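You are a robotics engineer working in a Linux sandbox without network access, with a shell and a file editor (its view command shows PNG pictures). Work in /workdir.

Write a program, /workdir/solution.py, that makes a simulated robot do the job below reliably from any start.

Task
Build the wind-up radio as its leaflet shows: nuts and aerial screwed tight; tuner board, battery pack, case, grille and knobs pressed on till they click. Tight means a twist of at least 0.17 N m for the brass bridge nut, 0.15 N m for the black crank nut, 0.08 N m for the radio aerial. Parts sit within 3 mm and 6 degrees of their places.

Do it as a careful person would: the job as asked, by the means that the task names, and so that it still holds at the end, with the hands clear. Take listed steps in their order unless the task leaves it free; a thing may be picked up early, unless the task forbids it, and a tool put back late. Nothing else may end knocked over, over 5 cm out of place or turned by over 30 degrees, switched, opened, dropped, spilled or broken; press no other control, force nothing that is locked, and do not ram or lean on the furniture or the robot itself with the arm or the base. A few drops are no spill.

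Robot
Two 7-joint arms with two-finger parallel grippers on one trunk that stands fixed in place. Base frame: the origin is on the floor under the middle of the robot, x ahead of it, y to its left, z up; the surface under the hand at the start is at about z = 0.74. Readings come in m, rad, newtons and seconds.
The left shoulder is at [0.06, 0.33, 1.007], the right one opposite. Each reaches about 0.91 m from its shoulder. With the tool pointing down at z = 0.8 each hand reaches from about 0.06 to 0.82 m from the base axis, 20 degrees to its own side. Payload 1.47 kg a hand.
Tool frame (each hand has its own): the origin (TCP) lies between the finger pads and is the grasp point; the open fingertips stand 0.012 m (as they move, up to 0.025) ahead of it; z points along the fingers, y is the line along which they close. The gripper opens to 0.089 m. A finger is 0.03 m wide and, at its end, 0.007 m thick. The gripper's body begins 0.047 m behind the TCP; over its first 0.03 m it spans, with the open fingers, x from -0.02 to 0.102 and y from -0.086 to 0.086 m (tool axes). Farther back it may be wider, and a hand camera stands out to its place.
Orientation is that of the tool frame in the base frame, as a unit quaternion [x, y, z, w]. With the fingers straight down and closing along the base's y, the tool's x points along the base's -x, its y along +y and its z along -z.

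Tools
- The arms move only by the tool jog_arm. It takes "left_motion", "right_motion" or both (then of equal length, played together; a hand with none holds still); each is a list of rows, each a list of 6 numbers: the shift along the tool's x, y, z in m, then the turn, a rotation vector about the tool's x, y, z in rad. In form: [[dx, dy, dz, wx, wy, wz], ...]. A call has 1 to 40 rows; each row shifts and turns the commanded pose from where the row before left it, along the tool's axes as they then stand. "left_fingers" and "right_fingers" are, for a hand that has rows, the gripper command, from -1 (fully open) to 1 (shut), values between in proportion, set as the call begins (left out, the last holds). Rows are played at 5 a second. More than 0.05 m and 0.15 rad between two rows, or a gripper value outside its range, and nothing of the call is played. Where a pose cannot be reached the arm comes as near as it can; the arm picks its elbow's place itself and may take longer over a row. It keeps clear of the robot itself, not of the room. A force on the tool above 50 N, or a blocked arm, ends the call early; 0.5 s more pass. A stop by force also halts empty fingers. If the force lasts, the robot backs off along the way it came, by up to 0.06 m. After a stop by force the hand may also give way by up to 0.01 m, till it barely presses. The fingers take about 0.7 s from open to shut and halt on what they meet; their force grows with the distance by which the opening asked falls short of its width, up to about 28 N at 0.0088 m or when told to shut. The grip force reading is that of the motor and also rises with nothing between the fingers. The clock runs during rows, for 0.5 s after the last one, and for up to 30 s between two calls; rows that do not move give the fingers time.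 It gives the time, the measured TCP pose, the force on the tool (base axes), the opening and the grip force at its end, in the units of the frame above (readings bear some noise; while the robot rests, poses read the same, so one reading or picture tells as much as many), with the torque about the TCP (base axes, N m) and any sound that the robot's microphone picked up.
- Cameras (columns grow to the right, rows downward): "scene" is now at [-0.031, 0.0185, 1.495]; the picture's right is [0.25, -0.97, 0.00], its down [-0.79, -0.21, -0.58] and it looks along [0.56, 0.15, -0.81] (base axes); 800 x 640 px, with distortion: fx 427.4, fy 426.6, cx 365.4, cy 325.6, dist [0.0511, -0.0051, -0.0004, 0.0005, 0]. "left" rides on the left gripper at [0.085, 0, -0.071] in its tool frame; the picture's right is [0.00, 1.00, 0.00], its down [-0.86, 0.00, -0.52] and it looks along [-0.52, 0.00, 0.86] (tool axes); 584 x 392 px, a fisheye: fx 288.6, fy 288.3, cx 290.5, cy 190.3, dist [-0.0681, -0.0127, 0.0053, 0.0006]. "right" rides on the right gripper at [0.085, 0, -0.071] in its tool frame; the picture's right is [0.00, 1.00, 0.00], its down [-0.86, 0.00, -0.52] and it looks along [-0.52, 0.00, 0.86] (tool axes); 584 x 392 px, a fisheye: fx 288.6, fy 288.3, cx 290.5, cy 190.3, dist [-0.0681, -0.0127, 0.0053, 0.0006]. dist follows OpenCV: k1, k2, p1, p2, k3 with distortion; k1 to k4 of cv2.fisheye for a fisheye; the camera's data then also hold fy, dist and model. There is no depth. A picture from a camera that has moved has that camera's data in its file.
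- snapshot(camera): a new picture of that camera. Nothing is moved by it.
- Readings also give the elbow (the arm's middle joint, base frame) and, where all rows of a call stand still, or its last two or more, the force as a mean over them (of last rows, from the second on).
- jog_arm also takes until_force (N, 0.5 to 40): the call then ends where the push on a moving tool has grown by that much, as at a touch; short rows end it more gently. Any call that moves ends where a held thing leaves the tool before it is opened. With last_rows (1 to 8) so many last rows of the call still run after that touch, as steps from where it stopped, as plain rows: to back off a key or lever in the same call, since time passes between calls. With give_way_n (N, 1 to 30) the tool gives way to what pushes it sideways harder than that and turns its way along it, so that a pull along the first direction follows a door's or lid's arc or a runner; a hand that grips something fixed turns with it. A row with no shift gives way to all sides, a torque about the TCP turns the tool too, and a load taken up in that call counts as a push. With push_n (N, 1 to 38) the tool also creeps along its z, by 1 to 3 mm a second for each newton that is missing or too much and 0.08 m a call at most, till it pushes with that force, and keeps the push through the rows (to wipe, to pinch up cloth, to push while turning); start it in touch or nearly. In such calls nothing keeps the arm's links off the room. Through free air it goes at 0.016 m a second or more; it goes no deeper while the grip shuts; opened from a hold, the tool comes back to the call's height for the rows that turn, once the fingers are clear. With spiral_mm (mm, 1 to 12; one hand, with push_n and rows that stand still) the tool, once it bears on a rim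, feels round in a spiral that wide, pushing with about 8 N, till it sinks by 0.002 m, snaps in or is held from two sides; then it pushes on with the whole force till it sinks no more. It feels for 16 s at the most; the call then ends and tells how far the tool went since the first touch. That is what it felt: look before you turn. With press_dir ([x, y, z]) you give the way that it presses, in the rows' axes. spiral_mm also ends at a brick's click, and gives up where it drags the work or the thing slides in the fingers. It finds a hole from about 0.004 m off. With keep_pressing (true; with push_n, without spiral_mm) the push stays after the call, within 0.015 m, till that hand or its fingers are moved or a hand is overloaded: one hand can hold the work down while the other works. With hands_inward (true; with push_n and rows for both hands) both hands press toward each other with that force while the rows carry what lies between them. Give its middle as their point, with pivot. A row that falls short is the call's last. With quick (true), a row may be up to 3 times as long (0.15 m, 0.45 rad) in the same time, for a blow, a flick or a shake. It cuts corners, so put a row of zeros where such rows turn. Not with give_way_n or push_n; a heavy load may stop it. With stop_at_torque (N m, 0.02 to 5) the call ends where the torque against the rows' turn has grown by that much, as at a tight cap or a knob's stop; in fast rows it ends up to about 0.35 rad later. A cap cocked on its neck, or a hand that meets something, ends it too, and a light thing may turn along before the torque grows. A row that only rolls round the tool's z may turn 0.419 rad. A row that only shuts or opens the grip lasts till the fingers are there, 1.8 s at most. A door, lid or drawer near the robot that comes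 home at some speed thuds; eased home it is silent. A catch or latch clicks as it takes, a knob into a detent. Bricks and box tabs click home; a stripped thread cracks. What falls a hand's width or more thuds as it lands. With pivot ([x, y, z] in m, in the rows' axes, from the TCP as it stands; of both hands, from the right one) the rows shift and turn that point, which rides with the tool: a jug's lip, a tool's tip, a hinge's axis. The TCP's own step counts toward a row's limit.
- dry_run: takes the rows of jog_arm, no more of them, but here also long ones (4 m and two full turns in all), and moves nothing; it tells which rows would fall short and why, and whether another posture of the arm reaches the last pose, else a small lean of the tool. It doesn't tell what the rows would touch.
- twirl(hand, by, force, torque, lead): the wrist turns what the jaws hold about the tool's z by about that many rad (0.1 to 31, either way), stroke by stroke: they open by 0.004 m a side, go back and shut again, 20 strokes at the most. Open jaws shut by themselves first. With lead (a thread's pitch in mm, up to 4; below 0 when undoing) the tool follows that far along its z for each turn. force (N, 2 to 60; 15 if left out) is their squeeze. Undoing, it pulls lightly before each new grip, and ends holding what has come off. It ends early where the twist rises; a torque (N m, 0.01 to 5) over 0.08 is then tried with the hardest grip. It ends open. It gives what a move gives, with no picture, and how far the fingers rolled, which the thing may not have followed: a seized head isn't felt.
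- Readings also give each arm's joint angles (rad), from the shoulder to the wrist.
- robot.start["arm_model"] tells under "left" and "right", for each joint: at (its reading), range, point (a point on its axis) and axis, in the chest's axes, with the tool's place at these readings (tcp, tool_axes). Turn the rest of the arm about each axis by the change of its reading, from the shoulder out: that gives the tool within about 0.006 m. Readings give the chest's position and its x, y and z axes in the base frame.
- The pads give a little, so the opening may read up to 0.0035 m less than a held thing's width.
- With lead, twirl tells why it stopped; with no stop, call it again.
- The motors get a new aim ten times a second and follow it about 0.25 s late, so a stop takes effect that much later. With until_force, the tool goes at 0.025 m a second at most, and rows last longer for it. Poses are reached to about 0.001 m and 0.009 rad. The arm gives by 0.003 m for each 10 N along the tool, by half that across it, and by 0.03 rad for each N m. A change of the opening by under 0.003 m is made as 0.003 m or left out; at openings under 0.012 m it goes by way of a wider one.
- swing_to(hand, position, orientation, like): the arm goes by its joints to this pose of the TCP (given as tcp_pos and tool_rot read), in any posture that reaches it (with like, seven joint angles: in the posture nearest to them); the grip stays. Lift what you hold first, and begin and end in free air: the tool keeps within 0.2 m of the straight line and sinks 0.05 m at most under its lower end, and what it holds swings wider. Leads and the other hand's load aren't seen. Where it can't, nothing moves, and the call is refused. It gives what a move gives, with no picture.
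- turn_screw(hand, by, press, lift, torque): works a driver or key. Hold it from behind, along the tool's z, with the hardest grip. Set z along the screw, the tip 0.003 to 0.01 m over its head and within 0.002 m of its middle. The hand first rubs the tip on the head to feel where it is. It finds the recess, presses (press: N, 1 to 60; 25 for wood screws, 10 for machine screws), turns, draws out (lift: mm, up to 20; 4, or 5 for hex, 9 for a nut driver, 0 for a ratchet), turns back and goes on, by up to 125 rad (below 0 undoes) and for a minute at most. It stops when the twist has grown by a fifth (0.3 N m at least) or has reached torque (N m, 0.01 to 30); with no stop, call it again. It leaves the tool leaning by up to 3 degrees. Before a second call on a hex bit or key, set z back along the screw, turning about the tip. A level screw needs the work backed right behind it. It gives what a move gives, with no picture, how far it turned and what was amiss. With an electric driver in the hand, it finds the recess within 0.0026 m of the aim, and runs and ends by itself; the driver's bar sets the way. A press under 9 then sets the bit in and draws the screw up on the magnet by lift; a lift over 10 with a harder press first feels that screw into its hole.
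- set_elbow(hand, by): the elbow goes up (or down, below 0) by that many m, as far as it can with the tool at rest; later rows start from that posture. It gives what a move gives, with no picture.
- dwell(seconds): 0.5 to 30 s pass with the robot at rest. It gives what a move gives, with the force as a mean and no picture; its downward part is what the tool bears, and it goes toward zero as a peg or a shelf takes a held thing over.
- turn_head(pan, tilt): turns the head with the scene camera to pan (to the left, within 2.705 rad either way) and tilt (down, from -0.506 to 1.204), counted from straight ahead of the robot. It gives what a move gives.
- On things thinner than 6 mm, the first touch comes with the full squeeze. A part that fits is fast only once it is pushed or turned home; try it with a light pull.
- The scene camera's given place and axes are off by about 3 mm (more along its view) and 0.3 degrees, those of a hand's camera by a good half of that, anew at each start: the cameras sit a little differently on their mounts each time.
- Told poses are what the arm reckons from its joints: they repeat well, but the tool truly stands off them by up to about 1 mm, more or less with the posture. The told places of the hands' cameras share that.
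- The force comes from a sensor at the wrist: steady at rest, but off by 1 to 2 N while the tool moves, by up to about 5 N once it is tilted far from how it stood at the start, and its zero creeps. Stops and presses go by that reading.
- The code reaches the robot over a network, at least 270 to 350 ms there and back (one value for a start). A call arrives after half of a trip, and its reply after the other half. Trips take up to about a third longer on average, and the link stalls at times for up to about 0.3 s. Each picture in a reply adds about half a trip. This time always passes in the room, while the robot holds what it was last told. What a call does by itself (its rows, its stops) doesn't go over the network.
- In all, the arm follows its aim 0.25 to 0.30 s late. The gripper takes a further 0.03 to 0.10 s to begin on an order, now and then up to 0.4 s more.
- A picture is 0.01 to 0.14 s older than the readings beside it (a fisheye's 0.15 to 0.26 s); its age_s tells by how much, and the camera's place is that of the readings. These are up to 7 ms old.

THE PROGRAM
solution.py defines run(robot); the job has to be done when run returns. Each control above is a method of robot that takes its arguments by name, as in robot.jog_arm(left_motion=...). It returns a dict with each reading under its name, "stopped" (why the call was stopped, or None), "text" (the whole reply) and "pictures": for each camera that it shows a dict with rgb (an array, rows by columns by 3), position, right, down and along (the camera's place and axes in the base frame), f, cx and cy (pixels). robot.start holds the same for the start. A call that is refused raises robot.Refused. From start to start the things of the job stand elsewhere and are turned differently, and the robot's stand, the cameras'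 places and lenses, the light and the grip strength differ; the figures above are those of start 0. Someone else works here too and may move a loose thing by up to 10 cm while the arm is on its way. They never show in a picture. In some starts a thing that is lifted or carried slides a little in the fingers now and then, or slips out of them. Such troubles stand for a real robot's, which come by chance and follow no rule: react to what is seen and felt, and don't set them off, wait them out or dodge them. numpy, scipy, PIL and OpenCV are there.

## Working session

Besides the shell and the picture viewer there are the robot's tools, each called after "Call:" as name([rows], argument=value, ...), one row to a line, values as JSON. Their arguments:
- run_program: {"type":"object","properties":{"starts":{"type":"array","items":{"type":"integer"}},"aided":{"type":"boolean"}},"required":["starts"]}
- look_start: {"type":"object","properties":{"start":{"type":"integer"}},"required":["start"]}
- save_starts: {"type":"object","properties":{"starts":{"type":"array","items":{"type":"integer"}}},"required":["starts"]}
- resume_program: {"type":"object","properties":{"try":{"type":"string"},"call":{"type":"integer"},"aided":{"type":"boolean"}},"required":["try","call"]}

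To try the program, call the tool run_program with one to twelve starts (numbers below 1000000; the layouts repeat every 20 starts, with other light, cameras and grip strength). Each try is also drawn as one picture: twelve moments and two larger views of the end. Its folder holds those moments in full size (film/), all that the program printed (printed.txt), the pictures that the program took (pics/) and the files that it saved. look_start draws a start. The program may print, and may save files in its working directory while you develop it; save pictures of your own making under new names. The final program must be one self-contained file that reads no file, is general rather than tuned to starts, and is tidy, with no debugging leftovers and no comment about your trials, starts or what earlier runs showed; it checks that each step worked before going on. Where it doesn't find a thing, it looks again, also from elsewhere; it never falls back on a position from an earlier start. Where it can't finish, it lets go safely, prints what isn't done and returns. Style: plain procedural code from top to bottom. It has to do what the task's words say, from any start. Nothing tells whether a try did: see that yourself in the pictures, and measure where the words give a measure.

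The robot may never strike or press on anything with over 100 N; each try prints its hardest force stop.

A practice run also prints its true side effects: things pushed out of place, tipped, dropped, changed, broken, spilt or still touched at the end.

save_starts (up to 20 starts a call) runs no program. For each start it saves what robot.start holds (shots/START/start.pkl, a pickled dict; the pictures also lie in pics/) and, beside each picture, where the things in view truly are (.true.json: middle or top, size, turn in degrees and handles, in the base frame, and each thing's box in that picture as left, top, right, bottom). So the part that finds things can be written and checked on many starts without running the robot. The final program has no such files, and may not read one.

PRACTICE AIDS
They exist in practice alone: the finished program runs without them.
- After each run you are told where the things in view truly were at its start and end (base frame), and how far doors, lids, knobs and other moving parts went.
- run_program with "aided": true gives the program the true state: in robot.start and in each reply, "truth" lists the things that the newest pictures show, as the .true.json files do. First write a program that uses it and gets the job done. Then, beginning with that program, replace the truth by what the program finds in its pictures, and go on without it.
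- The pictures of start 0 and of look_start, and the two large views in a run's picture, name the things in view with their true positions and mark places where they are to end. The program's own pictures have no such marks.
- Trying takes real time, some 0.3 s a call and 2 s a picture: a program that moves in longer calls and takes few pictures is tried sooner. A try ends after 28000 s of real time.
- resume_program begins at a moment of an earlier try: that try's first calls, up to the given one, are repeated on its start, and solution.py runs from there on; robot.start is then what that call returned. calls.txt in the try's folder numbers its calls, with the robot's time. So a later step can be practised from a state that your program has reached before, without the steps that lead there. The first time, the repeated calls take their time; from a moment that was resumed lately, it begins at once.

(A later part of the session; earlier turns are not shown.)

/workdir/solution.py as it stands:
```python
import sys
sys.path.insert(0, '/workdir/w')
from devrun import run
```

Call:
run_program(starts=[302,303,304,305,306,307,308,309,313,314,316,319])

```text
start 302: the program ran to its end; ended at 2297 s after 1244 calls; force stops 0; side effects: none; picture: runs/041_start302/film.png
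truly, at the start (base frame, m): radio chassis middle [0.52, 0.2, 0.796], turned -90.0 degrees; spring drum middle [0.386, -0.054, 0.78], turned -103.0 degrees; cream gear middle [0.614, -0.134, 0.771], turned 2.0 degrees; red gear middle [0.439, 0.031, 0.757], turned 160.0 degrees; small dynamo middle [0.675, -0.279, 0.754], turned 178.0 degrees; white spacer middle [0.321, 0.164, 0.757], turned 49.0 degrees; white spacer middle [0.403, 0.125, 0.757], turned -122.0 degrees; blue gear bridge middle [0.533, -0.083, 0.769], turned -88.0 degrees; small loudspeaker middle [0.413, -0.189, 0.764], turned 21.0 degrees; yellow crank middle [0.377, 0.027, 0.755], turned 93.0 degrees; brass bridge nut middle [0.322, 0.039, 0.747], turned -15.0 degrees; brass bridge nut middle [0.668, 0.12, 0.747], turned -127.0 degrees; tuner board middle [0.379, 0.316, 0.749], turned 44.0 degrees; green battery pack middle [0.669, 0.246, 0.747], turned 7.0 degrees; teal radio case middle [0.572, 0.521, 0.779], turned -91.0 degrees; speaker grille middle [0.394, 0.59, 0.747], turned -169.0 degrees
truly, at the end (base frame, m): radio chassis middle [0.514, 0.2, 0.796], turned -89.0 degrees; spring drum middle [0.548, 0.25, 0.792], turned -104.0 degrees; cream gear middle [0.549, 0.215, 0.771], turned 90.0 degrees; red gear middle [0.549, 0.185, 0.769], turned -169.0 degrees; small dynamo middle [0.549, 0.159, 0.768], turned -143.0 degrees; white spacer middle [0.547, 0.292, 0.769], turned 166.0 degrees; white spacer middle [0.55, 0.126, 0.769], turned -59.0 degrees; blue gear bridge middle [0.548, 0.209, 0.791], turned -90.0 degrees; small loudspeaker middle [0.413, -0.189, 0.764], turned 21.0 degrees; yellow crank middle [0.377, 0.027, 0.755], turned 93.0 degrees; brass bridge nut middle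 [0.55, 0.126, 0.801], turned 136.0 degrees; brass bridge nut middle [0.548, 0.292, 0.8], turned -101.0 degrees; tuner board middle [0.479, 0.179, 0.795], turned -90.0 degrees; green battery pack middle [0.48, 0.105, 0.777], turned 90.0 degrees; teal radio case middle [0.572, 0.521, 0.779], turned -91.0 degrees; speaker grille middle [0.394, 0.59, 0.747], turned -169.0 degrees
undone ['speaker', 'case'] 15 4

start 303: the program ran to its end; ended at 2277 s after 1154 calls; force stops 0; side effects: none; picture: runs/041_start303/film.png
truly, at the start (base frame, m): radio chassis middle [0.65, 0.162, 0.796], turned 87.0 degrees; spring drum middle [0.59, -0.329, 0.78], turned -39.0 degrees; cream gear middle [0.445, -0.127, 0.757], turned -83.0 degrees; red gear middle [0.726, -0.009, 0.757], turned 160.0 degrees; small dynamo middle [0.734, -0.104, 0.756], turned 167.0 degrees; white spacer middle [0.404, 0.07, 0.757], turned 10.0 degrees; white spacer middle [0.418, -0.051, 0.757], turned 35.0 degrees; blue gear bridge middle [0.534, -0.125, 0.769], turned -92.0 degrees; small loudspeaker middle [0.414, -0.21, 0.764], turned 149.0 degrees; yellow crank middle [0.456, 0.017, 0.755], turned 81.0 degrees; brass bridge nut middle [0.386, -0.007, 0.747], turned 9.0 degrees; brass bridge nut middle [0.521, 0.042, 0.747], turned -55.0 degrees; tuner board middle [0.481, 0.239, 0.749], turned 6.0 degrees; green battery pack middle [0.501, 0.104, 0.747], turned 27.0 degrees; teal radio case middle [0.621, 0.473, 0.779], turned -170.0 degrees; speaker grille middle [0.434, 0.533, 0.747], turned 127.0 degrees
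truly, at the end (base frame, m): radio chassis middle [0.648, 0.162, 0.796], turned 88.0 degrees; spring drum middle [0.612, 0.114, 0.792], turned -16.0 degrees; cream gear middle [0.613, 0.148, 0.769], turned -39.0 degrees; red gear middle [0.614, 0.179, 0.769], turned 100.0 degrees; small dynamo middle [0.615, 0.205, 0.768], turned 105.0 degrees; white spacer middle [0.616, 0.237, 0.769], turned -34.0 degrees; white spacer middle [0.611, 0.071, 0.769], turned 104.0 degrees; blue gear bridge middle [0.613, 0.155, 0.79], turned 88.0 degrees; small loudspeaker middle [0.681, 0.093, 0.776], turned -179.0 degrees; yellow crank middle [0.456, 0.017, 0.755], turned 81.0 degrees; brass bridge nut middle [0.61, 0.072, 0.8], turned 30.0 degrees; brass bridge nut middle [0.616, 0.237, 0.8], turned -69.0 degrees; tuner board middle [0.684, 0.181, 0.795], turned 88.0 degrees; green battery pack middle [0.686, 0.255, 0.777], turned 87.0 degrees; teal radio case middle [0.507, 0.52, 0.778], turned -30.0 degrees; speaker grille middle [0.425, 0.544, 0.747], turned 127.0 degrees
undone ['case', 'knob'] 3 1

start 304: the program ran to its end; ended at 2218 s after 1252 calls; force stops 0; side effects: none; picture: runs/041_start304/film.png
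truly, at the start (base frame, m): radio chassis middle [0.629, 0.167, 0.796], turned 178.0 degrees; spring drum middle [0.473, -0.105, 0.78], turned 129.0 degrees; cream gear middle [0.46, -0.324, 0.757], turned 108.0 degrees; red gear middle [0.645, -0.021, 0.757], turned 109.0 degrees; small dynamo middle [0.457, -0.017, 0.756], turned 6.0 degrees; white spacer middle [0.673, -0.072, 0.747], turned 168.0 degrees; white spacer middle [0.717, -0.08, 0.757], turned -80.0 degrees; blue gear bridge middle [0.567, -0.198, 0.769], turned -90.0 degrees; small loudspeaker middle [0.568, -0.016, 0.764], turned -69.0 degrees; yellow crank middle [0.463, 0.053, 0.755], turned 90.0 degrees; brass bridge nut middle [0.762, 0.039, 0.747], turned -14.0 degrees; brass bridge nut middle [0.451, -0.231, 0.747], turned -162.0 degrees; tuner board middle [0.352, 0.14, 0.745], turned 85.0 degrees; green battery pack middle [0.382, -0.094, 0.747], turned -162.0 degrees; teal radio case middle [0.617, 0.455, 0.779], turned -179.0 degrees; speaker grille middle [0.39, 0.329, 0.747], turned 104.0 degrees
truly, at the end (base frame, m): radio chassis middle [0.628, 0.167, 0.796], turned 178.0 degrees; spring drum middle [0.676, 0.13, 0.792], turned 158.0 degrees; yellow crank middle [0.653, 0.13, 0.845], turned 178.0 degrees; teal radio case middle [0.628, 0.167, 0.791], turned 178.0 degrees; speaker grille middle [0.697, 0.199, 0.822], turned 120.0 degrees; black crank nut middle [0.665, 0.042, 0.749], turned -16.0 degrees; radio aerial middle [0.528, 0.126, 0.869], turned -90.0 degrees; orange radio knob middle [0.586, 0.199, 0.824], turned 61.0 degrees; orange radio knob middle [0.632, 0.197, 0.824], turned 139.0 degrees
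undone ['black nut'] 14 4

start 305: the program ran to its end; ended at 2211 s after 1018 calls; force stops 0; side effects: none; picture: runs/041_start305/film.png
truly, at the start (base frame, m): radio chassis middle [0.554, 0.083, 0.796], turned 62.0 degrees; spring drum middle [0.713, -0.234, 0.78], turned -155.0 degrees; cream gear middle [0.454, -0.387, 0.757], turned -112.0 degrees; red gear middle [0.537, -0.433, 0.757], turned -99.0 degrees; small dynamo middle [0.56, -0.167, 0.77], turned 146.0 degrees; white spacer middle [0.397, -0.311, 0.757], turned 30.0 degrees; white spacer middle [0.399, -0.217, 0.757], turned -160.0 degrees; blue gear bridge middle [0.468, -0.227, 0.769], turned -86.0 degrees; small loudspeaker middle [0.72, -0.386, 0.764], turned -146.0 degrees; yellow crank middle [0.357, -0.044, 0.755], turned -67.0 degrees; brass bridge nut middle [0.381, 0.061, 0.747], turned -124.0 degrees; brass bridge nut middle [0.351, -0.343, 0.747], turned -74.0 degrees; tuner board middle [0.33, 0.153, 0.749], turned -165.0 degrees; green battery pack middle [0.375, 0.256, 0.747], turned 147.0 degrees; teal radio case middle [0.685, 0.424, 0.779], turned -178.0 degrees; speaker grille middle [0.492, 0.358, 0.747], turned -29.0 degrees
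truly, at the end (base frame, m): radio chassis middle [0.553, 0.082, 0.796], turned 62.0 degrees; spring drum middle [0.499, 0.055, 0.792], turned -163.0 degrees; white spacer middle [0.48, 0.018, 0.769], turned -85.0 degrees; blue gear bridge middle [0.518, 0.091, 0.79], turned 62.0 degrees; small loudspeaker middle [0.552, 0.006, 0.776], turned -167.0 degrees; yellow crank middle [0.357, -0.044, 0.755], turned -67.0 degrees; brass bridge nut middle [0.479, 0.018, 0.8], turned 161.0 degrees; tuner board middle [0.593, 0.084, 0.795], turned 62.0 degrees; teal radio case middle [0.579, 0.132, 0.809], turned 62.0 degrees; speaker grille middle [0.492, 0.358, 0.747], turned -29.0 degrees; black crank nut middle [0.406, -0.161, 0.749], turned -42.0 degrees; radio aerial middle [0.602, -0.347, 0.797], turned -86.0 degrees; orange radio knob middle [0.697, 0.316, 0.748], turned -2.0 degrees; orange radio knob middle [0.493, 0.285, 0.748], turned -163.0 degrees
^^^^^^^^^^^^^^^^^^^^^^^^^^^^^^^^^^^^^^^^^^^^^^^^
        orientation=Rotation.from_matrix(tools[-1, :3, :3]).as_quat().tolist(), like=way[-1].tolist())
        ^^^^^^^^^^^^^^^^^^^^^^^^^^^^^^^^^^^^^^^^^^^^^^^^^^^^^^^^^^^^^^^^^^^^^^^^^^^^^^^^^^^^^^^^^^^^^^
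  File "/workdir/w/src/e_arm.py", line 177, in act
    job.reading.update(getattr(job.robot, control)(**arguments))
                       ~~~~~~~~~~~~~~~~~~~~~~~~~~~^^^^^^^^^^^^^
  File "/workdir/w/devrun.py", line 15, in call
    except s.r.Refused as e: D.n+=1; log('REFUSED',name,e,*([k['hand'],np.round(D.last[k['hand']+'_joint angles'],2),np.round(k['like'],2),np.round(D.last[k['hand']+'_tcp_pos'],2),np.round(k['position'],2),np.round(k['orientation'],2)] if name=='swing_to' else [])); raise
                                                                                ~~~~~~^^^^^^^^^^^^^^^^^^^^^^^^^^^
KeyError: 'left_joint angles'

start 306: the program ran to its end; ended at 2245 s after 1221 calls; force stops 0; side effects: none; picture: runs/041_start306/film.png
truly, at the start (base frame, m): radio chassis middle [0.513, 0.057, 0.796], turned 38.0 degrees; spring drum middle [0.581, -0.211, 0.794], turned 76.0 degrees; cream gear middle [0.332, -0.264, 0.757], turned -4.0 degrees; red gear middle [0.39, -0.139, 0.755], turned -86.0 degrees; small dynamo middle [0.387, -0.298, 0.756], turned -139.0 degrees; white spacer middle [0.32, -0.186, 0.757], turned -54.0 degrees; white spacer middle [0.269, -0.078, 0.757], turned -144.0 degrees; blue gear bridge middle [0.442, -0.226, 0.769], turned -90.0 degrees; small loudspeaker middle [0.579, -0.46, 0.764], turned 110.0 degrees; yellow crank middle [0.303, 0.25, 0.755], turned 11.0 degrees; brass bridge nut middle [0.365, -0.153, 0.747], turned -93.0 degrees; brass bridge nut middle [0.339, -0.088, 0.747], turned -22.0 degrees; tuner board middle [0.313, 0.099, 0.771], turned -95.0 degrees; green battery pack middle [0.306, -0.024, 0.747], turned 80.0 degrees; teal radio case middle [0.544, 0.324, 0.779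], turned 3.0 degrees; speaker grille middle [0.323, 0.476, 0.747], turned 71.0 degrees
truly, at the end (base frame, m): radio chassis middle [0.513, 0.058, 0.796], turned 39.0 degrees; spring drum middle [0.452, 0.055, 0.792], turned 84.0 degrees; blue gear bridge middle [0.484, 0.08, 0.79], turned 39.0 degrees; yellow crank middle [0.471, 0.069, 0.845], turned 39.0 degrees; teal radio case middle [0.513, 0.058, 0.791], turned 39.0 degrees; speaker grille middle [0.482, -0.012, 0.822], turned 77.0 degrees; black crank nut middle [0.75, -0.196, 0.749], turned 66.0 degrees; radio aerial middle [0.562, 0.155, 0.869], turned -60.0 degrees; orange radio knob middle [0.566, 0.061, 0.824], turned -140.0 degrees; orange radio knob middle [0.53, 0.032, 0.824], turned 65.0 degrees
undone ['black nut'] 13 6

start 307: the program ran to its end; ended at 2434 s after 1226 calls; force stops 0; side effects: none; picture: runs/041_start307/film.png
truly, at the start (base frame, m): radio chassis middle [0.489, 0.265, 0.796], turned -95.0 degrees; spring drum middle [0.385, 0.079, 0.78], turned -170.0 degrees; cream gear middle [0.557, -0.24, 0.757], turned 76.0 degrees; red gear middle [0.617, 0.15, 0.757], turned -18.0 degrees; small dynamo middle [0.506, -0.173, 0.77], turned -47.0 degrees; white spacer middle [0.602, 0.248, 0.757], turned -87.0 degrees; white spacer middle [0.506, -0.095, 0.771], turned -175.0 degrees; blue gear bridge middle [0.461, -0.056, 0.769], turned -95.0 degrees; small loudspeaker middle [0.35, -0.168, 0.764], turned 26.0 degrees; yellow crank middle [0.342, -0.032, 0.755], turned -143.0 degrees; brass bridge nut middle [0.253, 0.101, 0.747], turned -30.0 degrees; brass bridge nut middle [0.361, 0.337, 0.747], turned 56.0 degrees; tuner board middle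 [0.272, 0.23, 0.749], turned -142.0 degrees; green battery pack middle [0.58, 0.091, 0.747], turned 174.0 degrees; teal radio case middle [0.623, 0.59, 0.779], turned -76.0 degrees; speaker grille middle [0.321, 0.583, 0.747], turned -7.0 degrees
truly, at the end (base frame, m): radio chassis middle [0.482, 0.269, 0.796], turned -95.0 degrees; small dynamo middle [0.514, 0.225, 0.768], turned 33.0 degrees; white spacer middle [0.511, 0.193, 0.769], turned 110.0 degrees; blue gear bridge middle [0.518, 0.275, 0.79], turned -94.0 degrees; yellow crank middle [0.342, -0.032, 0.755], turned -143.0 degrees; brass bridge nut middle [0.511, 0.193, 0.8], turned 29.0 degrees; tuner board middle [0.446, 0.252, 0.795], turned -94.0 degrees; green battery pack middle [0.44, 0.178, 0.777], turned -94.0 degrees; teal radio case middle [0.466, 0.337, 0.814], turned -74.0 degrees; speaker grille middle [0.321, 0.583, 0.747], turned -7.0 degrees; black crank nut middle [0.31, 0.033, 0.749], turned -62.0 degrees; radio aerial middle [0.575, -0.196, 0.797], turned -95.0 degrees; orange radio knob middle [0.325, 0.458, 0.748], turned 54.0 degrees; orange radio knob middle [0.269, 0.473, 0.748], turned -111.0 degrees
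undone ['case', 'knob'] 4 1

start 308: the program ran to its end; ended at 2418 s after 1299 calls; force stops 0; side effects: wr speaker on the floor; picture: runs/041_start308/film.png
truly, at the start (base frame, m): radio chassis middle [0.57, 0.2, 0.796], turned -90.0 degrees; spring drum middle [0.669, -0.289, 0.78], turned -153.0 degrees; cream gear middle [0.725, -0.103, 0.756], turned 13.0 degrees; red gear middle [0.486, 0.021, 0.757], turned -154.0 degrees; small dynamo middle [0.449, -0.058, 0.756], turned -157.0 degrees; white spacer middle [0.613, -0.097, 0.771], turned 9.0 degrees; white spacer middle [0.659, -0.065, 0.771], turned 70.0 degrees; blue gear bridge middle [0.542, -0.076, 0.769], turned -90.0 degrees; small loudspeaker middle [0.435, -0.251, 0.764], turned 138.0 degrees; yellow crank middle [0.412, 0.411, 0.755], turned 4.0 degrees; brass bridge nut middle [0.43, 0.164, 0.747], turned -75.0 degrees; brass bridge nut middle [0.359, 0.017, 0.747], turned 11.0 degrees; tuner board middle [0.697, 0.089, 0.749], turned -45.0 degrees; green battery pack middle [0.542, 0.376, 0.747], turned 29.0 degrees; teal radio case middle [0.772, 0.538, 0.779], turned 138.0 degrees; speaker grille middle [0.472, 0.587, 0.747], turned -62.0 degrees
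truly, at the end (base frame, m): radio chassis middle [0.569, 0.2, 0.796], turned -90.0 degrees; spring drum middle [0.604, 0.25, 0.792], turned -134.0 degrees; cream gear middle [0.604, 0.215, 0.769], turned -90.0 degrees; red gear middle [0.604, 0.185, 0.769], turned -82.0 degrees; small dynamo middle [0.603, 0.159, 0.768], turned 167.0 degrees; white spacer middle [0.604, 0.126, 0.769], turned 151.0 degrees; white spacer middle [0.605, 0.292, 0.769], turned 44.0 degrees; blue gear bridge middle [0.604, 0.209, 0.79], turned -91.0 degrees; small loudspeaker middle [-0.227, 0.467, 0.022], turned 47.0 degrees; yellow crank middle [0.412, 0.411, 0.755], turned 4.0 degrees; brass bridge nut middle [0.603, 0.126, 0.8], turned -102.0 degrees; brass bridge nut middle [0.604, 0.292, 0.8], turned 31.0 degrees; tuner board middle [0.534, 0.18, 0.795], turned -90.0 degrees; green battery pack middle [0.533, 0.107, 0.777], turned 90.0 degrees; teal radio case middle [0.772, 0.538, 0.779], turned 138.0 degrees; speaker grille middle [0.472, 0.587, 0.747], turned -62.0 degrees
undone ['speaker', 'case'] 10 3

start 309: the program ran to its end; ended at 2543 s after 1270 calls; force stops 3, the hardest at 50 N; side effects: none; picture: runs/041_start309/film.png
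truly, at the start (base frame, m): radio chassis middle [0.446, 0.121, 0.796], turned -90.0 degrees; spring drum middle [0.595, -0.029, 0.78], turned -115.0 degrees; cream gear middle [0.621, 0.072, 0.757], turned -2.0 degrees; red gear middle [0.307, -0.166, 0.757], turned 157.0 degrees; small dynamo middle [0.661, -0.289, 0.756], turned 173.0 degrees; white spacer middle [0.554, 0.168, 0.757], turned -27.0 degrees; white spacer middle [0.29, 0.075, 0.757], turned -57.0 degrees; blue gear bridge middle [0.442, -0.176, 0.769], turned -90.0 degrees; small loudspeaker middle [0.689, -0.203, 0.764], turned -38.0 degrees; yellow crank middle [0.289, -0.295, 0.755], turned -46.0 degrees; brass bridge nut middle [0.373, -0.276, 0.747], turned -11.0 degrees; brass bridge nut middle [0.327, -0.061, 0.747], turned 96.0 degrees; tuner board middle [0.351, 0.309, 0.749], turned 82.0 degrees; green battery pack middle [0.315, 0.129, 0.747], turned -92.0 degrees; teal radio case middle [0.534, 0.387, 0.779], turned -92.0 degrees; speaker grille middle [0.298, 0.442, 0.747], turned 104.0 degrees
truly, at the end (base frame, m): radio chassis middle [0.436, 0.137, 0.796], turned -89.0 degrees; red gear middle [0.471, 0.123, 0.769], turned 124.0 degrees; small dynamo middle [0.472, 0.096, 0.768], turned 49.0 degrees; white spacer middle [0.472, 0.064, 0.769], turned -67.0 degrees; blue gear bridge middle [0.471, 0.147, 0.79], turned -89.0 degrees; yellow crank middle [0.289, -0.295, 0.755], turned -46.0 degrees; brass bridge nut middle [0.473, 0.064, 0.8], turned -41.0 degrees; tuner board middle [0.401, 0.116, 0.795], turned -89.0 degrees; green battery pack middle [0.403, 0.042, 0.777], turned -89.0 degrees; teal radio case middle [0.406, 0.249, 0.809], turned -86.0 degrees; speaker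 grille middle [0.298, 0.442, 0.747], turned 104.0 degrees; black crank nut middle [0.275, -0.029, 0.749], turned 15.0 degrees; radio aerial middle [0.567, -0.305, 0.797], turned -90.0 degrees; orange radio knob middle [0.399, 0.505, 0.748], turned 8.0 degrees; orange radio knob middle [0.255, 0.126, 0.748], turned 47.0 degrees
undone ['case', 'knob'] 4 1

start 313: the program ran to its end; ended at 2926 s after 1435 calls; force stops 1, the hardest at 50 N; side effects: none; picture: runs/041_start313/film.png
truly, at the start (base frame, m): radio chassis middle [0.576, 0.117, 0.796], turned -58.0 degrees; spring drum middle [0.357, -0.249, 0.78], turned -43.0 degrees; cream gear middle [0.511, -0.391, 0.757], turned -105.0 degrees; red gear middle [0.59, -0.088, 0.77], turned -173.0 degrees; small dynamo middle [0.456, -0.325, 0.756], turned 28.0 degrees; white spacer middle [0.343, -0.155, 0.757], turned -40.0 degrees; white spacer middle [0.585, -0.235, 0.771], turned -83.0 degrees; blue gear bridge middle [0.492, -0.176, 0.769], turned -90.0 degrees; small loudspeaker middle [0.547, -0.3, 0.768], turned -90.0 degrees; yellow crank middle [0.384, -0.103, 0.755], turned 151.0 degrees; brass bridge nut middle [0.391, 0.044, 0.747], turned 167.0 degrees; brass bridge nut middle [0.64, -0.405, 0.747], turned -169.0 degrees; tuner board middle [0.288, 0.125, 0.745], turned -79.0 degrees; green battery pack middle [0.404, 0.23, 0.747], turned 67.0 degrees; teal radio case middle [0.592, 0.411, 0.779], turned 178.0 degrees; speaker grille middle [0.385, 0.565, 0.747], turned -157.0 degrees
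truly, at the end (base frame, m): radio chassis middle [0.576, 0.117, 0.796], turned -58.0 degrees; spring drum middle [0.579, 0.179, 0.792], turned -2.0 degrees; cream gear middle [0.597, 0.149, 0.769], turned -107.0 degrees; red gear middle [0.613, 0.123, 0.769], turned 31.0 degrees; small dynamo middle [0.627, 0.101, 0.768], turned -82.0 degrees; white spacer middle [0.644, 0.073, 0.769], turned -44.0 degrees; blue gear bridge middle [0.601, 0.143, 0.79], turned -58.0 degrees; small loudspeaker middle [0.504, 0.146, 0.777], turned -46.0 degrees; yellow crank middle [0.384, -0.103, 0.755], turned 151.0 degrees; brass bridge nut middle [0.645, 0.073, 0.8], turned 56.0 degrees; tuner board middle [0.557, 0.082, 0.795], turned -58.0 degrees; green battery pack middle [0.596, 0.019, 0.777], turned 122.0 degrees; teal radio case middle [0.552, 0.287, 0.807], turned -46.0 degrees; speaker grille middle [0.385, 0.565, 0.747], turned -157.0 degrees; black crank nut middle [0.437, -0.299, 0.749], turned 39.0 degrees; radio aerial middle [0.617, -0.305, 0.797], turned -90.0 degrees
undone ['case', 'knob'] 9 3

start 314: the program ran to its end; ended at 2132 s after 1203 calls; force stops 0; side effects: none; picture: runs/041_start314/film.png
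truly, at the start (base frame, m): radio chassis middle [0.518, 0.129, 0.796], turned -89.0 degrees; spring drum middle [0.699, -0.126, 0.78], turned 38.0 degrees; cream gear middle [0.489, -0.307, 0.757], turned 161.0 degrees; red gear middle [0.422, -0.198, 0.757], turned -116.0 degrees; small dynamo middle [0.365, -0.135, 0.756], turned -154.0 degrees; white spacer middle [0.658, 0.035, 0.757], turned -118.0 degrees; white spacer middle [0.373, -0.088, 0.757], turned 143.0 degrees; blue gear bridge middle [0.489, -0.117, 0.769], turned -89.0 degrees; small loudspeaker middle [0.359, -0.287, 0.764], turned 110.0 degrees; yellow crank middle [0.545, 0.308, 0.755], turned -11.0 degrees; brass bridge nut middle [0.331, 0.002, 0.747], turned 177.0 degrees; brass bridge nut middle [0.339, -0.166, 0.747], turned 64.0 degrees; tuner board middle [0.371, 0.243, 0.749], turned 43.0 degrees; green battery pack middle [0.347, 0.057, 0.747], turned 142.0 degrees; teal radio case middle [0.541, 0.496, 0.779], turned 65.0 degrees; speaker grille middle [0.372, 0.397, 0.747], turned -79.0 degrees
truly, at the end (base frame, m): radio chassis middle [0.517, 0.128, 0.796], turned -90.0 degrees; spring drum middle [0.551, 0.178, 0.792], turned 91.0 degrees; yellow crank middle [0.552, 0.155, 0.845], turned -88.0 degrees; teal radio case middle [0.517, 0.128, 0.791], turned -90.0 degrees; speaker grille middle [0.482, 0.196, 0.822], turned -83.0 degrees; black crank nut middle [0.582, -0.325, 0.749], turned 11.0 degrees; radio aerial middle [0.563, 0.03, 0.869], turned -92.0 degrees; orange radio knob middle [0.486, 0.085, 0.824], turned 124.0 degrees; orange radio knob middle [0.486, 0.131, 0.824], turned 12.0 degrees
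undone ['black nut'] 13 6

start 316: the program ran to its end; ended at 937 s after 456 calls; force stops 0; side effects: none; picture: runs/041_start316/film.png
truly, at the start (base frame, m): radio chassis middle [0.581, 0.272, 0.796], turned 104.0 degrees; spring drum middle [0.336, 0.032, 0.78], turned 5.0 degrees; cream gear middle [0.543, -0.126, 0.771], turned 14.0 degrees; red gear middle [0.505, 0.109, 0.756], turned 94.0 degrees; small dynamo middle [0.676, 0.08, 0.756], turned -73.0 degrees; white spacer middle [0.393, -0.126, 0.757], turned 123.0 degrees; white spacer middle [0.552, -0.251, 0.757], turned 37.0 degrees; blue gear bridge middle [0.492, -0.026, 0.769], turned -90.0 degrees; small loudspeaker middle [0.812, -0.085, 0.764], turned 34.0 degrees; yellow crank middle [0.347, 0.116, 0.755], turned -139.0 degrees; brass bridge nut middle [0.434, 0.321, 0.747], turned 111.0 degrees; brass bridge nut middle [0.439, -0.077, 0.747], turned 60.0 degrees; tuner board middle [0.405, 0.221, 0.749], turned 119.0 degrees; green battery pack middle [0.424, 0.103, 0.747], turned -112.0 degrees; teal radio case middle [0.581, 0.556, 0.779], turned -86.0 degrees; speaker grille middle [0.406, 0.437, 0.747], turned 124.0 degrees
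truly, at the end (base frame, m): radio chassis middle [0.581, 0.272, 0.796], turned 104.0 degrees; spring drum middle [0.559, 0.215, 0.792], turned 4.0 degrees; cream gear middle [0.403, 0.228, 0.756], turned -132.0 degrees; red gear middle [0.505, 0.109, 0.756], turned 94.0 degrees; small dynamo middle [0.537, 0.303, 0.768], turned -150.0 degrees; white spacer middle [0.393, -0.126, 0.757], turned 123.0 degrees; white spacer middle [0.552, -0.251, 0.757], turned 37.0 degrees; blue gear bridge middle [0.492, -0.026, 0.769], turned -90.0 degrees; small loudspeaker middle [0.812, -0.085, 0.764], turned 34.0 degrees; yellow crank middle [0.347, 0.116, 0.755], turned -139.0 degrees; brass bridge nut middle [0.434, 0.321, 0.747], turned 111.0 degrees; brass bridge nut middle [0.439, -0.077, 0.747], turned 60.0 degrees; tuner board middle [0.396, 0.223, 0.749], turned 126.0 degrees; green battery pack middle [0.424, 0.103, 0.747], turned -112.0 degrees; teal radio case middle [0.581, 0.556, 0.779], turned -86.0 degrees; speaker grille middle [0.406, 0.437, 0.747], turned 124.0 degrees
undone ['cream gear', 'red gear'] 3 1

start 319: the program ran to its end; ended at 3091 s after 1606 calls; force stops 1, the hardest at 50 N; side effects: none; picture: runs/041_start319/film.png
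truly, at the start (base frame, m): radio chassis middle [0.57, 0.15, 0.796], turned -90.0 degrees; spring drum middle [0.695, 0.175, 0.78], turned -154.0 degrees; cream gear middle [0.676, -0.322, 0.757], turned 179.0 degrees; red gear middle [0.458, -0.112, 0.757], turned 124.0 degrees; small dynamo middle [0.638, -0.177, 0.77], turned 150.0 degrees; white spacer middle [0.713, 0.093, 0.757], turned 18.0 degrees; white spacer middle [0.46, 0.146, 0.757], turned -10.0 degrees; blue gear bridge middle [0.542, -0.126, 0.769], turned -90.0 degrees; small loudspeaker middle [0.374, -0.152, 0.764], turned -39.0 degrees; yellow crank middle [0.424, -0.037, 0.755], turned 155.0 degrees; brass bridge nut middle [0.775, -0.106, 0.747], turned -42.0 degrees; brass bridge nut middle [0.449, 0.021, 0.747], turned -71.0 degrees; tuner board middle [0.402, 0.265, 0.749], turned 104.0 degrees; green battery pack middle [0.528, 0.424, 0.747], turned 62.0 degrees; teal radio case middle [0.686, 0.476, 0.779], turned -79.0 degrees; speaker grille middle [0.407, 0.479, 0.747], turned -103.0 degrees
truly, at the end (base frame, m): radio chassis middle [0.571, 0.151, 0.796], turned -90.0 degrees; spring drum middle [0.606, 0.201, 0.792], turned -161.0 degrees; cream gear middle [0.606, 0.166, 0.769], turned -177.0 degrees; red gear middle [0.606, 0.136, 0.769], turned 165.0 degrees; small dynamo middle [0.606, 0.11, 0.768], turned -81.0 degrees; white spacer middle [0.606, 0.243, 0.769], turned 6.0 degrees; white spacer middle [0.606, 0.077, 0.769], turned 109.0 degrees; blue gear bridge middle [0.607, 0.16, 0.79], turned -90.0 degrees; small loudspeaker middle [0.531, 0.217, 0.779], turned -34.0 degrees; yellow crank middle [0.424, -0.037, 0.755], turned 155.0 degrees; brass bridge nut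 middle [0.606, 0.077, 0.8], turned -45.0 degrees; brass bridge nut middle [0.606, 0.243, 0.8], turned -57.0 degrees; tuner board middle [0.536, 0.131, 0.795], turned -90.0 degrees; green battery pack middle [0.536, 0.057, 0.777], turned -90.0 degrees; teal radio case middle [0.713, 0.427, 0.778], turned -25.0 degrees; speaker grille middle [0.407, 0.479, 0.747], turned -103.0 degrees
undone ['case', 'knob'] 14 3
```

```bash
cd /workdir/w; cp solution_24of24.py ../solution.py; for s in 303 305 307 309 313 319; do echo == $s; sed -n '/DROP case/,$p' ../runs/041_start$s/log.txt | grep -E "DROP|!!|recognised|plan|shoving|above 50|refit" | cut -c1-170 | head -12; done; python3 - <<'E'
from PIL import Image
W=Image.new('RGB',(640*3,400*2))
for i,s in enumerate((303,305,307,309,313,319)):
    W.paste(Image.open(f'/workdir/runs/041_start{s}/film.png').crop((640,600,1280,1000)),(i%3*640,i//3*400))
W.save('a.png')
E
```

```text
== 303
 568 1029.9 DROP case [114.   9. 136.]
 570 1032.6 !! case: the case slipped out of the fingers
 580 1048.5 recognised knob[484. 167. 748.] tilt0 c1.4 s0.68?; missing ['case', 'knob']
 589 1072.8 recognised knob[484. 167. 748.] tilt0 c2.3 s0.72?; missing ['case', 'knob']
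 620 1134.4 recognised missing ['case', 'knob']
 620 1134.4 recognised missing ['case', 'knob']
 638 1181.8 recognised missing ['case', 'knob']
 654 1208.1 recognised missing ['case', 'knob']
 654 1208.1 recognised missing ['case', 'knob']
 654 1208.1 recognised missing ['case', 'knob']
 670 1260.0 recognised missing ['case', 'knob']
 688 1290.2 recognised missing ['case', 'knob']
== 305
 618 1172.7 DROP case [ 46.  -1. 166.]
 620 1175.6 !! case: the case slipped out of the fingers
 631 1192.2 recognised knob[494. 284. 748.] tilt0 c2.3 s0.71?; missing ['case', 'aerial']
 641 1229.7 recognised grille[491. 357. 746.] tilt0 c2.2 s0.90?; knob[493. 284. 748.] tilt0 c2.1 s0.77?; knob[697. 315. 748.] tilt0 c2.2 s0.84?; crank[357. -45. 755.] til
 669 1302.3 recognised missing ['case', 'aerial']
 669 1302.3 recognised aerial[712. 198. 746.] tilt93 c0.8 s0.23?; missing ['case']
 688 1366.6 recognised missing ['case', 'aerial']
 688 1366.6 recognised missing ['case', 'aerial']
 688 1366.6 recognised aerial[712. 198. 746.] tilt93 c0.8 s0.23?; missing ['case']
 706 1422.9 recognised missing ['case']
 722 1452.0 recognised missing ['case']
 722 1452.0 recognised missing ['case']
== 307
 658 1162.9 DROP case [-38.  11. 166.]
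 660 1165.7 !! case: the case slipped out of the fingers
 671 1181.8 recognised missing ['case']
 680 1204.9 recognised knob[323. 456. 748.] tilt0 c2.0 s0.76?; missing ['case']
 708 1260.5 recognised missing ['case']
 708 1260.5 recognised missing ['case']
 726 1309.8 recognised missing ['case']
 744 1338.2 recognised missing ['case']
 744 1338.2 recognised missing ['case']
 744 1338.2 recognised missing ['case']
 762 1390.8 recognised missing ['case']
 780 1418.2 recognised missing ['case']
== 309
 640 1162.5 DROP case [-59.  11. 166.]
 642 1165.3 !! case: the case slipped out of the fingers
 652 1183.2 recognised missing ['case']
 661 1207.4 recognised knob[255. 126. 748.] tilt0 c2.3 s0.82?; missing ['case']
 692 1264.9 recognised missing ['case']
 692 1264.9 recognised missing ['case']
 710 1316.6 recognised missing ['case']
 726 1341.6 recognised missing ['case']
 726 1341.6 recognised missing ['case']
 726 1341.6 recognised missing ['case']
 744 1394.7 recognised missing ['case']
 761 1423.0 recognised missing ['case']
== 313
 756 1387.7 DROP case [-114.   67.  166.]
 758 1390.5 !! case: the case slipped out of the fingers
 769 1408.3 recognised knob[418. 332. 748.] tilt0 c2.1 s0.70?; missing ['case']
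 778 1433.3 recognised knob[419. 332. 748.] tilt0 c1.9 s0.74?; knob[371. 401. 748.] tilt0 c2.0 s0.82?; missing ['case']
 808 1497.5 recognised missing ['case']
 808 1497.5 recognised missing ['case']
 826 1551.1 recognised missing ['case']
 844 1585.3 recognised missing ['case']
 844 1585.3 recognised missing ['case']
 844 1585.3 recognised missing ['case']
 862 1640.7 recognised missing ['case']
 948 1783.6 recognised missing ['case']
== 319
1007 1860.8 DROP case [-149.   45.  166.]
1009 1863.3 !! case: the case slipped out of the fingers
1020 1879.8 recognised missing ['case', 'knob']
1030 1906.9 recognised knob[514. 533. 748.] tilt0 c2.0 s0.84?; knob[552. 315. 748.] tilt0 c1.5 s0.67?; missing ['case']
1058 1963.5 recognised missing ['case']
1058 1963.5 recognised missing ['case']
1076 2012.9 recognised missing ['case']
1164 2152.4 recognised missing ['case']
1164 2152.4 recognised missing ['case']
1164 2152.4 recognised missing ['case']
1180 2203.0 recognised missing ['case']
1198 2232.8 recognised missing ['case']
```

```bash
cd /workdir/w; cat src/d_find.py | sed -n '95,398p'
```

```text
def gains(view, rays=slice(None), stuffs=slice(None)):
    """How much better each stuff would explain these rays' colours than what is known to lie there, or anything.

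    Bright metal may mirror any colour, and pale stuffs take on the table's, so little speaks against them."""
    odds = view.odds[rays]
    others = np.take_along_axis(odds, view.stuff[rays, None], 1) + 0.5 * odds.mean(1, keepdims=True)
    least = np.float32([{"steel": -0.5, "cream": -0.8, "white": -1.2, "brass": -1.5}.get(stuff, -2.5) for stuff in STUFFS])
    return np.clip(np.log(odds[:, stuffs] / others), least[stuffs], 2.5)


def from_above(views, values, level):
    """The mean of the views' values (one for each ray) at these heights over every second cell of the ground."""
    points, total, weight = np.dstack([GROUND[::2, ::2], level]), 0, 1
    for view, value in zip(views, values):
        if level.tobytes() not in view.grounds:
            places = pixels(view, points)
            view.grounds[level.tobytes()] = places / 2, in_picture(view, places) / length(points - view.eye) ** 4
        places, nearness = view.grounds[level.tobytes()]
        seen = (view.depth > 0).astype(np.float32)
        both = sample(np.stack([seen * value, seen], 1).reshape(*view.size, 2).astype(np.float32), places)
        total, weight = total + both[..., 0] * nearness, weight + both[..., 1] * nearness
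    return total / weight


def layers(things):
    """How high a loose thing may lie over every second cell: on the broad tops, and on or among the built-in parts."""
    top = heights([thing for thing in things if thing.kind in ("chassis", "case", "rack") or thing.step])[::2, ::2]
    broad, narrow = (cv2.morphologyEx(top, cv2.MORPH_OPEN, np.ones((size, size))) for size in (15, 3))
    narrow = np.maximum(cv2.dilate(narrow * (narrow > broad + 0.012), np.ones((5, 5))), broad)
    return [broad, (broad + narrow) / 2, narrow] if any(thing.step for thing in things) else [broad]


def find_table(views):
    """The cells of the ground that the table top covers."""
    for view in views:
        study(view, (GROUND[..., 0] > 0.25) & (length(GROUND) < 0.9), [])
    likeness = [np.log(view.odds[:, STUFFS.index("table")] / view.odds[:, STUFFS.index("room")]) for view in views]
    top = cv2.morphologyEx(np.uint8(from_above(views, likeness, layers([])[0]) > 1), cv2.MORPH_OPEN, np.ones((7, 7)))
    outline = max(cv2.findContours(top, cv2.RETR_EXTERNAL, cv2.CHAIN_APPROX_NONE)[0], key=cv2.contourArea)
    return cv2.fillConvexPoly(np.zeros(GROUND.shape[:2], np.uint8), 2 * cv2.convexHull(outline), 1) > 0


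def open_ground(table, leaflet):
    """Where on the ground loose things are looked for: not at the table's far edges, nor behind the leaflet."""
    rows, columns = np.nonzero(table)
    allowed = np.zeros_like(table)
    allowed[max(rows.min() - 10, 0):rows.max() - 30, columns.min() + 12:columns.max() - 30] = True
    if leaflet:
        across, along = np.moveaxis((GROUND - leaflet.pose[:2, 3]) @ unit(leaflet.pose[:2, :2].T).T, -1, 0)
        allowed &= (np.abs(across) > 0.225 + np.maximum(along, 0) / 2) | (along < -0.085)
    return allowed


def likely_places(kind, views, allowed, things, count):
    """The places on the ground, or on what stands there, where most unexplained colour of this kind of thing shows."""
    stuffs = [STUFFS.index(stuff) for stuff in TELLTALES.get(kind, [STUFFS[int(SHAPES[kind][0, 7])]])]
    values = [np.maximum(gains(view, stuffs=stuffs).max(1), -0.1) * view.purity
              * ((view.stuff != STUFFS.index("room")) | (kind == "tuner")) for view in views]
    reach = np.sort(np.ptp(HULLS[kind], axis=0))[1] / (6 * CELL)
    levels, peaks = np.array(layers(things)), []
    for number, level in enumerate(levels):
        rises = [0.012] if number else [0.018, 0.034] if kind == "spacer" else [0.018]
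        votes = np.max([from_above(views, values, level + rise) for rise in rises], 0)
        votes = cv2.GaussianBlur(votes, (0, 0), reach) - cv2.GaussianBlur(np.maximum(votes, 0), (0, 0), 2.5 * reach)
        votes *= allowed[::2, ::2] & ((level > levels[0]) | (number == 0))
        peaks.append(votes * (votes == widened(votes, max(2 * reach, 5) * CELL)))
    peaks = np.ravel(peaks)
    best = np.argsort(-peaks)[:count + len(levels) - 1]
    level, row, column = np.unravel_index(best[peaks[best] > max(peaks.max() / (2 * count), 0)], levels.shape)
    return np.column_stack([GROUND[2 * row, 2 * column], levels[level, row, column]])


def odd_places(views, allowed, count):
    """The places on the table where most edges show that no known thing accounts for."""
    values = []
    for view in views:
        bare = ((view.stuff == STUFFS.index("table")) & (view.depth > 0)).reshape(view.size)
        values.append(cv2.erode(np.uint8(bare), np.ones((7, 7))).ravel() * np.maximum(0.9 - view.purity, 0))
    level = layers([])[0]
    votes = cv2.GaussianBlur(from_above(views, values, level + 0.01), (0, 0), 3) * allowed[::2, ::2]
    peaks = np.ravel(votes * (votes == widened(votes, 10 * CELL)))
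    best = np.argsort(-peaks)[:count]
    row, column = np.unravel_index(best[peaks[best] > 0.04], level.shape)
    return np.column_stack([GROUND[2 * row, 2 * column], level[row, column]])


def evidence(views, centre, radius, count):
    """About count rays that pass near the centre: their starts, directions, depths, gains and the areas they stand for."""
    bundles = []
    for view in views:
        way = centre - view.eye
        rays = np.flatnonzero(view.lines @ unit(way) > length(way) / np.hypot(length(way), 1.1 * radius))
        seen = np.sum(view.depth[rays] > 0) * (2 * length(way) / view.focus[0] / radius) ** 2 / np.pi
        bundles.append((min(seen, 1) ** 2 / length(way), view, rays[view.depth[rays] > 0], length(way)))
    bundles = [bundle for bundle in sorted(bundles, key=lambda bundle: -bundle[0])[:4] if len(bundle[2])]
    columns = []
    for _, view, rays, distance in bundles:
        some = np.random.default_rng(0).permutation(rays)[:count // len(bundles)]
        area = (2 * distance / view.focus[0]) ** 2 * len(rays) / len(some) / len(bundles)
        columns.append((np.tile(view.eye, (len(some), 1)), view.lines[some], view.depth[some], gains(view, some),
                        area * view.purity[some]))
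    return [np.concatenate(column).astype(np.float32) for column in zip(*columns)]


def merits(kind, poses, rays):
    """For each pose, the gain summed over the area that the thing would cover, and that area."""
    if not rays:
        return np.zeros(len(poses)), np.zeros(len(poses))
    starts, directions, depths, gain, areas = rays
    sums = []
    for some in np.array_split(poses.astype(np.float32), len(poses) * len(gain) // 20000 + 1):
        distance, stuff = cast(SHAPES[kind], (starts - some[:, None, :3, 3]) @ some[:, :3, :3], directions @ some[:, :3, :3])
        covered = (distance < depths + 3 * MM) * areas
        sums.append([(covered * gain[np.arange(len(gain)), stuff]).sum(1), covered.sum(1)])
    return np.hstack(sums)


def rests(kind):
    return rot(np.radians([(x, y, 0) for x, y in [(0, 0), *RESTS.get(kind, [])]]))


def attitudes(kind):
    """A spread of the ways in which this kind of thing may lie."""
    if kind == "leaflet":
        return np.array([rot([0, 0, yaw - np.pi / 2]) @ rot([LEAFLET_LEAN, 0, 0]) for yaw in np.linspace(-0.4, 0.4, 9)])
    return np.array([rot([0, 0, yaw]) @ rest for rest in rests(kind) for yaw in np.linspace(
        0, 2 * np.pi, 4 if kind in ROUND and abs(rest[2, 2]) > 0.99 else 16, endpoint=False)])


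def poses_at(kind, axes, places):
    """Poses with these axes, and with the middle over and the lowest point as high as these places."""
    hull = HULLS[kind] - MIDDLES[kind]
    poses = np.tile(np.eye(4), (len(axes), 1, 1))
    poses[:, :3, :3] = axes
    poses[:, :3, 3] = places - axes @ MIDDLES[kind] - np.outer((axes[:, 2] @ hull.T).min(1), UP)
    return poses


def search(kind, views, place):
    """The few poses that suit the colours best for a thing that lies about here, by trial and selection."""
    random = np.random.default_rng(1)
    slim = np.ptp(HULLS[kind], axis=0).max() > 0.06
    rays = evidence(views, place + UP * min(RADII[kind], 0.03) * 0.6, (1.5 if slim else 1.3) * RADII[kind] + 6 * MM,
                    2000 if slim else 700)
    axes = attitudes(kind)
    places = place + axes @ MIDDLES[kind] * [1, 1, 0] * (kind == "tuner")
    loose = kind not in FURNISHINGS
    for size, keep in zip((1, 0.8, 0.6, 0.45, 0.3, 0.2, 0.12), (32, 16, 10, 6, 4, 3, 3)):
        brood = (len(axes), max((150 if loose else 70) // len(axes), 3))
        scatter = size * random.normal(size=(6, *brood)) * (np.arange(brood[1]) > 0)
        scatter[[2, 3, 4]] *= loose * (size < 1) * (random.random(brood) < 0.5)
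        moves = scatter[:3].transpose(1, 2, 0) * [0.25 * RADII[kind], 0.25 * RADII[kind], 6 * MM]
        turns = scatter[3:].transpose(1, 2, 0) * [0.3, 0.3, 0.25]
        axes = (rot(turns.reshape(-1, 3)).reshape(*brood, 3, 3) @ axes[:, None]).reshape(-1, 3, 3)
        places = (places[:, None] + moves).reshape(-1, 3)
        merit = merits(kind, poses_at(kind, axes, places), rays)[0].reshape(brood)
        best = (merit.argmax(1) + np.arange(brood[0]) * brood[1])[np.argsort(-merit.max(1))[:keep]]
        axes, places = axes[best], places[best]
    return poses_at(kind, axes, places), merit.max()


def heights(things, margin=0):
    """How high each cell of the ground is built up."""
    top = np.full(GROUND.shape[:2], TABLE, np.float32)
    for thing in things:
        (left, right), (low, high) = cells(np.percentile(carry(thing.pose, HULLS[thing.kind]), [0, 100], axis=0))
        patch = np.s_[max(left - 1, 0):right + 2, max(low - 1, 0):high + 2]
        drop = cast_at(SHAPES[thing.kind], thing.pose, np.insert(GROUND[patch], 2, 1.5, -1), -UP)[0]
        top[patch] = np.maximum(top[patch], 1.5 - drop)
        points = carry(thing.pose, HULLS[thing.kind])
        np.maximum.at(top, cells(points), points[:, 2].astype(np.float32))
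    return widened(top, margin)


def widened(field, margin):
    size = 2 * int(round(margin / CELL)) + 1
    return cv2.dilate(field, cv2.getStructuringElement(cv2.MORPH_ELLIPSE, (size, size)))


def settled(kind, pose, floors):
    """The pose tipped into the nearest ways of resting, each set on the nearest floor."""
    ups = rests(kind)[:, 2]
    if kind in ROUND:
        ups = ups @ rot([0, 0, np.arctan2(pose[2, 1], pose[2, 0]) + np.pi]).T
    poses = []
    for up in ups[sorted({0, *np.argsort(-ups @ pose[2, :3])[:2]})]:
        axis = np.cross(pose[:3, :3] @ up, UP) + 1e-9 * pose[:3, 0] * [1, 1, 0]
        angle = np.arctan2(length(axis), up @ pose[2, :3])
        if angle < 1.2 or up[2] > 0.99:
            level = turned(pose, unit(axis) * angle, middle(kind, pose))
            poses.append(raised(level, min(np.subtract(floors, bottom(kind, level)), key=abs)))
    return poses


def screens_near(kind, pose, others):
    """The solids and poses of those other things that may hide part of this one."""
    return [(SHAPES[other.kind], other.pose) for other in others
            if length(middle(other.kind, other.pose) - middle(kind, pose)) < RADII[other.kind] + RADII[kind] + 0.05]


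def propped(kind, pose, floor, screens):
    """Whether the thing touches another one above its floor, so that it may lean."""
    hull = carry(pose, HULLS[kind])
    hull = hull[hull[:, 2] > floor + 4 * MM]
    return any(clearance(solids, carry(inverse(at), hull)).min(initial=1) < 3 * MM for solids, at in screens)


def refine(kind, pose, views, others):
    """Fits a roughly known pose to the edges, and settles it on a floor where that fits as well.

    Gives the thing, with its merit and the share of its edges that were found."""
    centre = middle(kind, pose)
    rays = evidence(views, centre, RADII[kind] + 5 * MM, 4000)
    views = sorted((view for view in views if in_picture(view, pixels(view, centre))),
                   key=lambda view: length(view.eye - centre))[:5]
    screens = screens_near(kind, pose, others)
    starts = [pose] + [turned(pose, np.pi * pose[:3, axis], centre) for axis in TWINS.get(kind, [])]
    if kind == "leaflet" or not views:
        tries = [(pose, 0.5 * bool(kind == "leaflet"), 1)]
    elif kind in FURNISHINGS:
        tries = [(*fit(SHAPES[kind], start, views, FLAT, screens, reaches=(12, 8, 6, 4, 3, 2)), 1) for start in starts]
    else:
        tries, floors = [], floors_at(kind, centre, others)
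        for start in starts:
            free, share = fit(SHAPES[kind], start, views, np.array([5 * MM] * 3 + [0.2] * 3), screens)
            if bottom(kind, free) > min(*floors, TABLE) - 4 * MM:
                tries.append((free, share, 1 if propped(kind, free, floors[0], screens) else 0.7))
            for level in settled(kind, free, floors):
                tries.append((*fit(SHAPES[kind], level, views, FLAT, screens, reaches=(6, 4, 3, 2, 2)),
                              1.3 if tilt(level) < 0.01 else 1.15))
    poses, shares, bonus = map(np.array, zip(*tries))
    gain, area = merits(kind, poses, rays)
    merit = (gain + 5 * area * (shares - 0.35)) * bonus
    best = merit.argmax()
    return SimpleNamespace(kind=kind, pose=poses[best], merit=merit[best], share=shares[best],
                           colour=gain[best] / (area[best] + 1e-9), step=None, sure=False)


def floors_at(kind, place, others):
    """The heights on which a thing may rest about here: the table, the radio, or the rack's top, rails or holes.

    The tuner may also lie on its side with its board hanging over the table's edge."""
    for under in [other for base in ("case", "chassis", "rack") for other in others if other.kind == base]:
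        _, _, _, _, top, *halves, _ = SHAPES[under.kind][0]
        if kind not in FURNISHINGS and (np.abs((place[:2] - under.pose[:2, 3]) @ under.pose[:2, :2]) < halves).all():
            steps = {"bridge": [0, 11.7], "speaker": [0, -9.3], "aerial": [0, -9.3]} if under.kind == "rack" else {}
            return under.pose[2, 3] + top + MM * np.array(steps.get(kind, [0]))
    return [TABLE, TABLE - 12.3 * MM] if kind == "tuner" else [TABLE]


def offers(kind, views, places, others):
    """What the views offer as a thing of this kind at about these places."""
    trials = []
    for place in places:
        floors = floors_at(kind, place, others)
        for floor in floors if place[2] < floors[0] + 5 * MM else place[2:]:
            trials.append(search(kind, views, np.append(place[:2], floor)))
    least = max([merit for _, merit in trials] + [0]) / 8 - 2e-5
    return [refine(kind, poses[0], views, others) for poses, merit in trials if merit > least]


def colour(thing, views):
    """How well the colours speak for the thing, given what is already known to lie there."""
    gain, area = merits(thing.kind, thing.pose[None], evidence(views, middle(thing.kind, thing.pose), RADII[thing.kind], 3000))
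    return gain[0] / (area[0] + 1e-9)


def overlap(thing, other):
    """Whether two things would be well inside each other. More is allowed among the built-in parts, which hide much."""
    if length(middle(thing.kind, thing.pose) - middle(other.kind, other.pose)) > RADII[thing.kind] + RADII[other.kind]:
        return False
    depth = 2 * MM if other.step else MM
    for inner, outer in ((thing, other), (other, thing)):
        points = carry(inverse(outer.pose) @ inner.pose, np.vstack([MIDDLES[inner.kind], HULLS[inner.kind]]))
        inside = clearance(SHAPES[outer.kind], points) < -depth
        if inside[0] or inside.mean() > 0.06:
            return True
    return False


def identify(kinds, views, allowed, things, count, hints=(), margin=0.0):
    """Adds to the things those of these kinds that the views show. Where two claim one place, the better fit has it.

    hints are kinds and poses that are worth a try. Gives the kinds that are still missing."""
    kinds, odd = list(kinds), odd_places(views, allowed, count // 3) if count > 4 else []
    claims = [claim for kind in dict.fromkeys(kinds)
              for claim in offers(kind, views, [*likely_places(kind, views, allowed, things, count), *odd], things)]
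    claims += [refine(kind, pose, views, things) for kind, pose in hints if kind in kinds]
    for claim in sorted(claims, key=lambda claim: -claim.merit):
        if (claim.kind in kinds and credible(claim, margin)
                and colour(claim, views) > min(claim.colour / 2, claim.colour) - 0.1
                and not any(overlap(claim, other) for other in things if other.kind not in FURNISHINGS)):
            kinds.remove(claim.kind)
            things.append(claim)
            for view in views:
                paint(view, claim.kind, claim.pose)
    return kinds


def credible(thing, margin=0.0):
    """Whether enough of a thing's colours and edges were seen. Wood, steel and cream show few of either."""
    least = {"rack": 2.4, "aerial": 2.4, "dynamo": 2.6, "cream gear": 2.6}.get(thing.kind, 3.3)
    return thing.share > 0.2 and thing.colour + 5 * thing.share > least + margin
```

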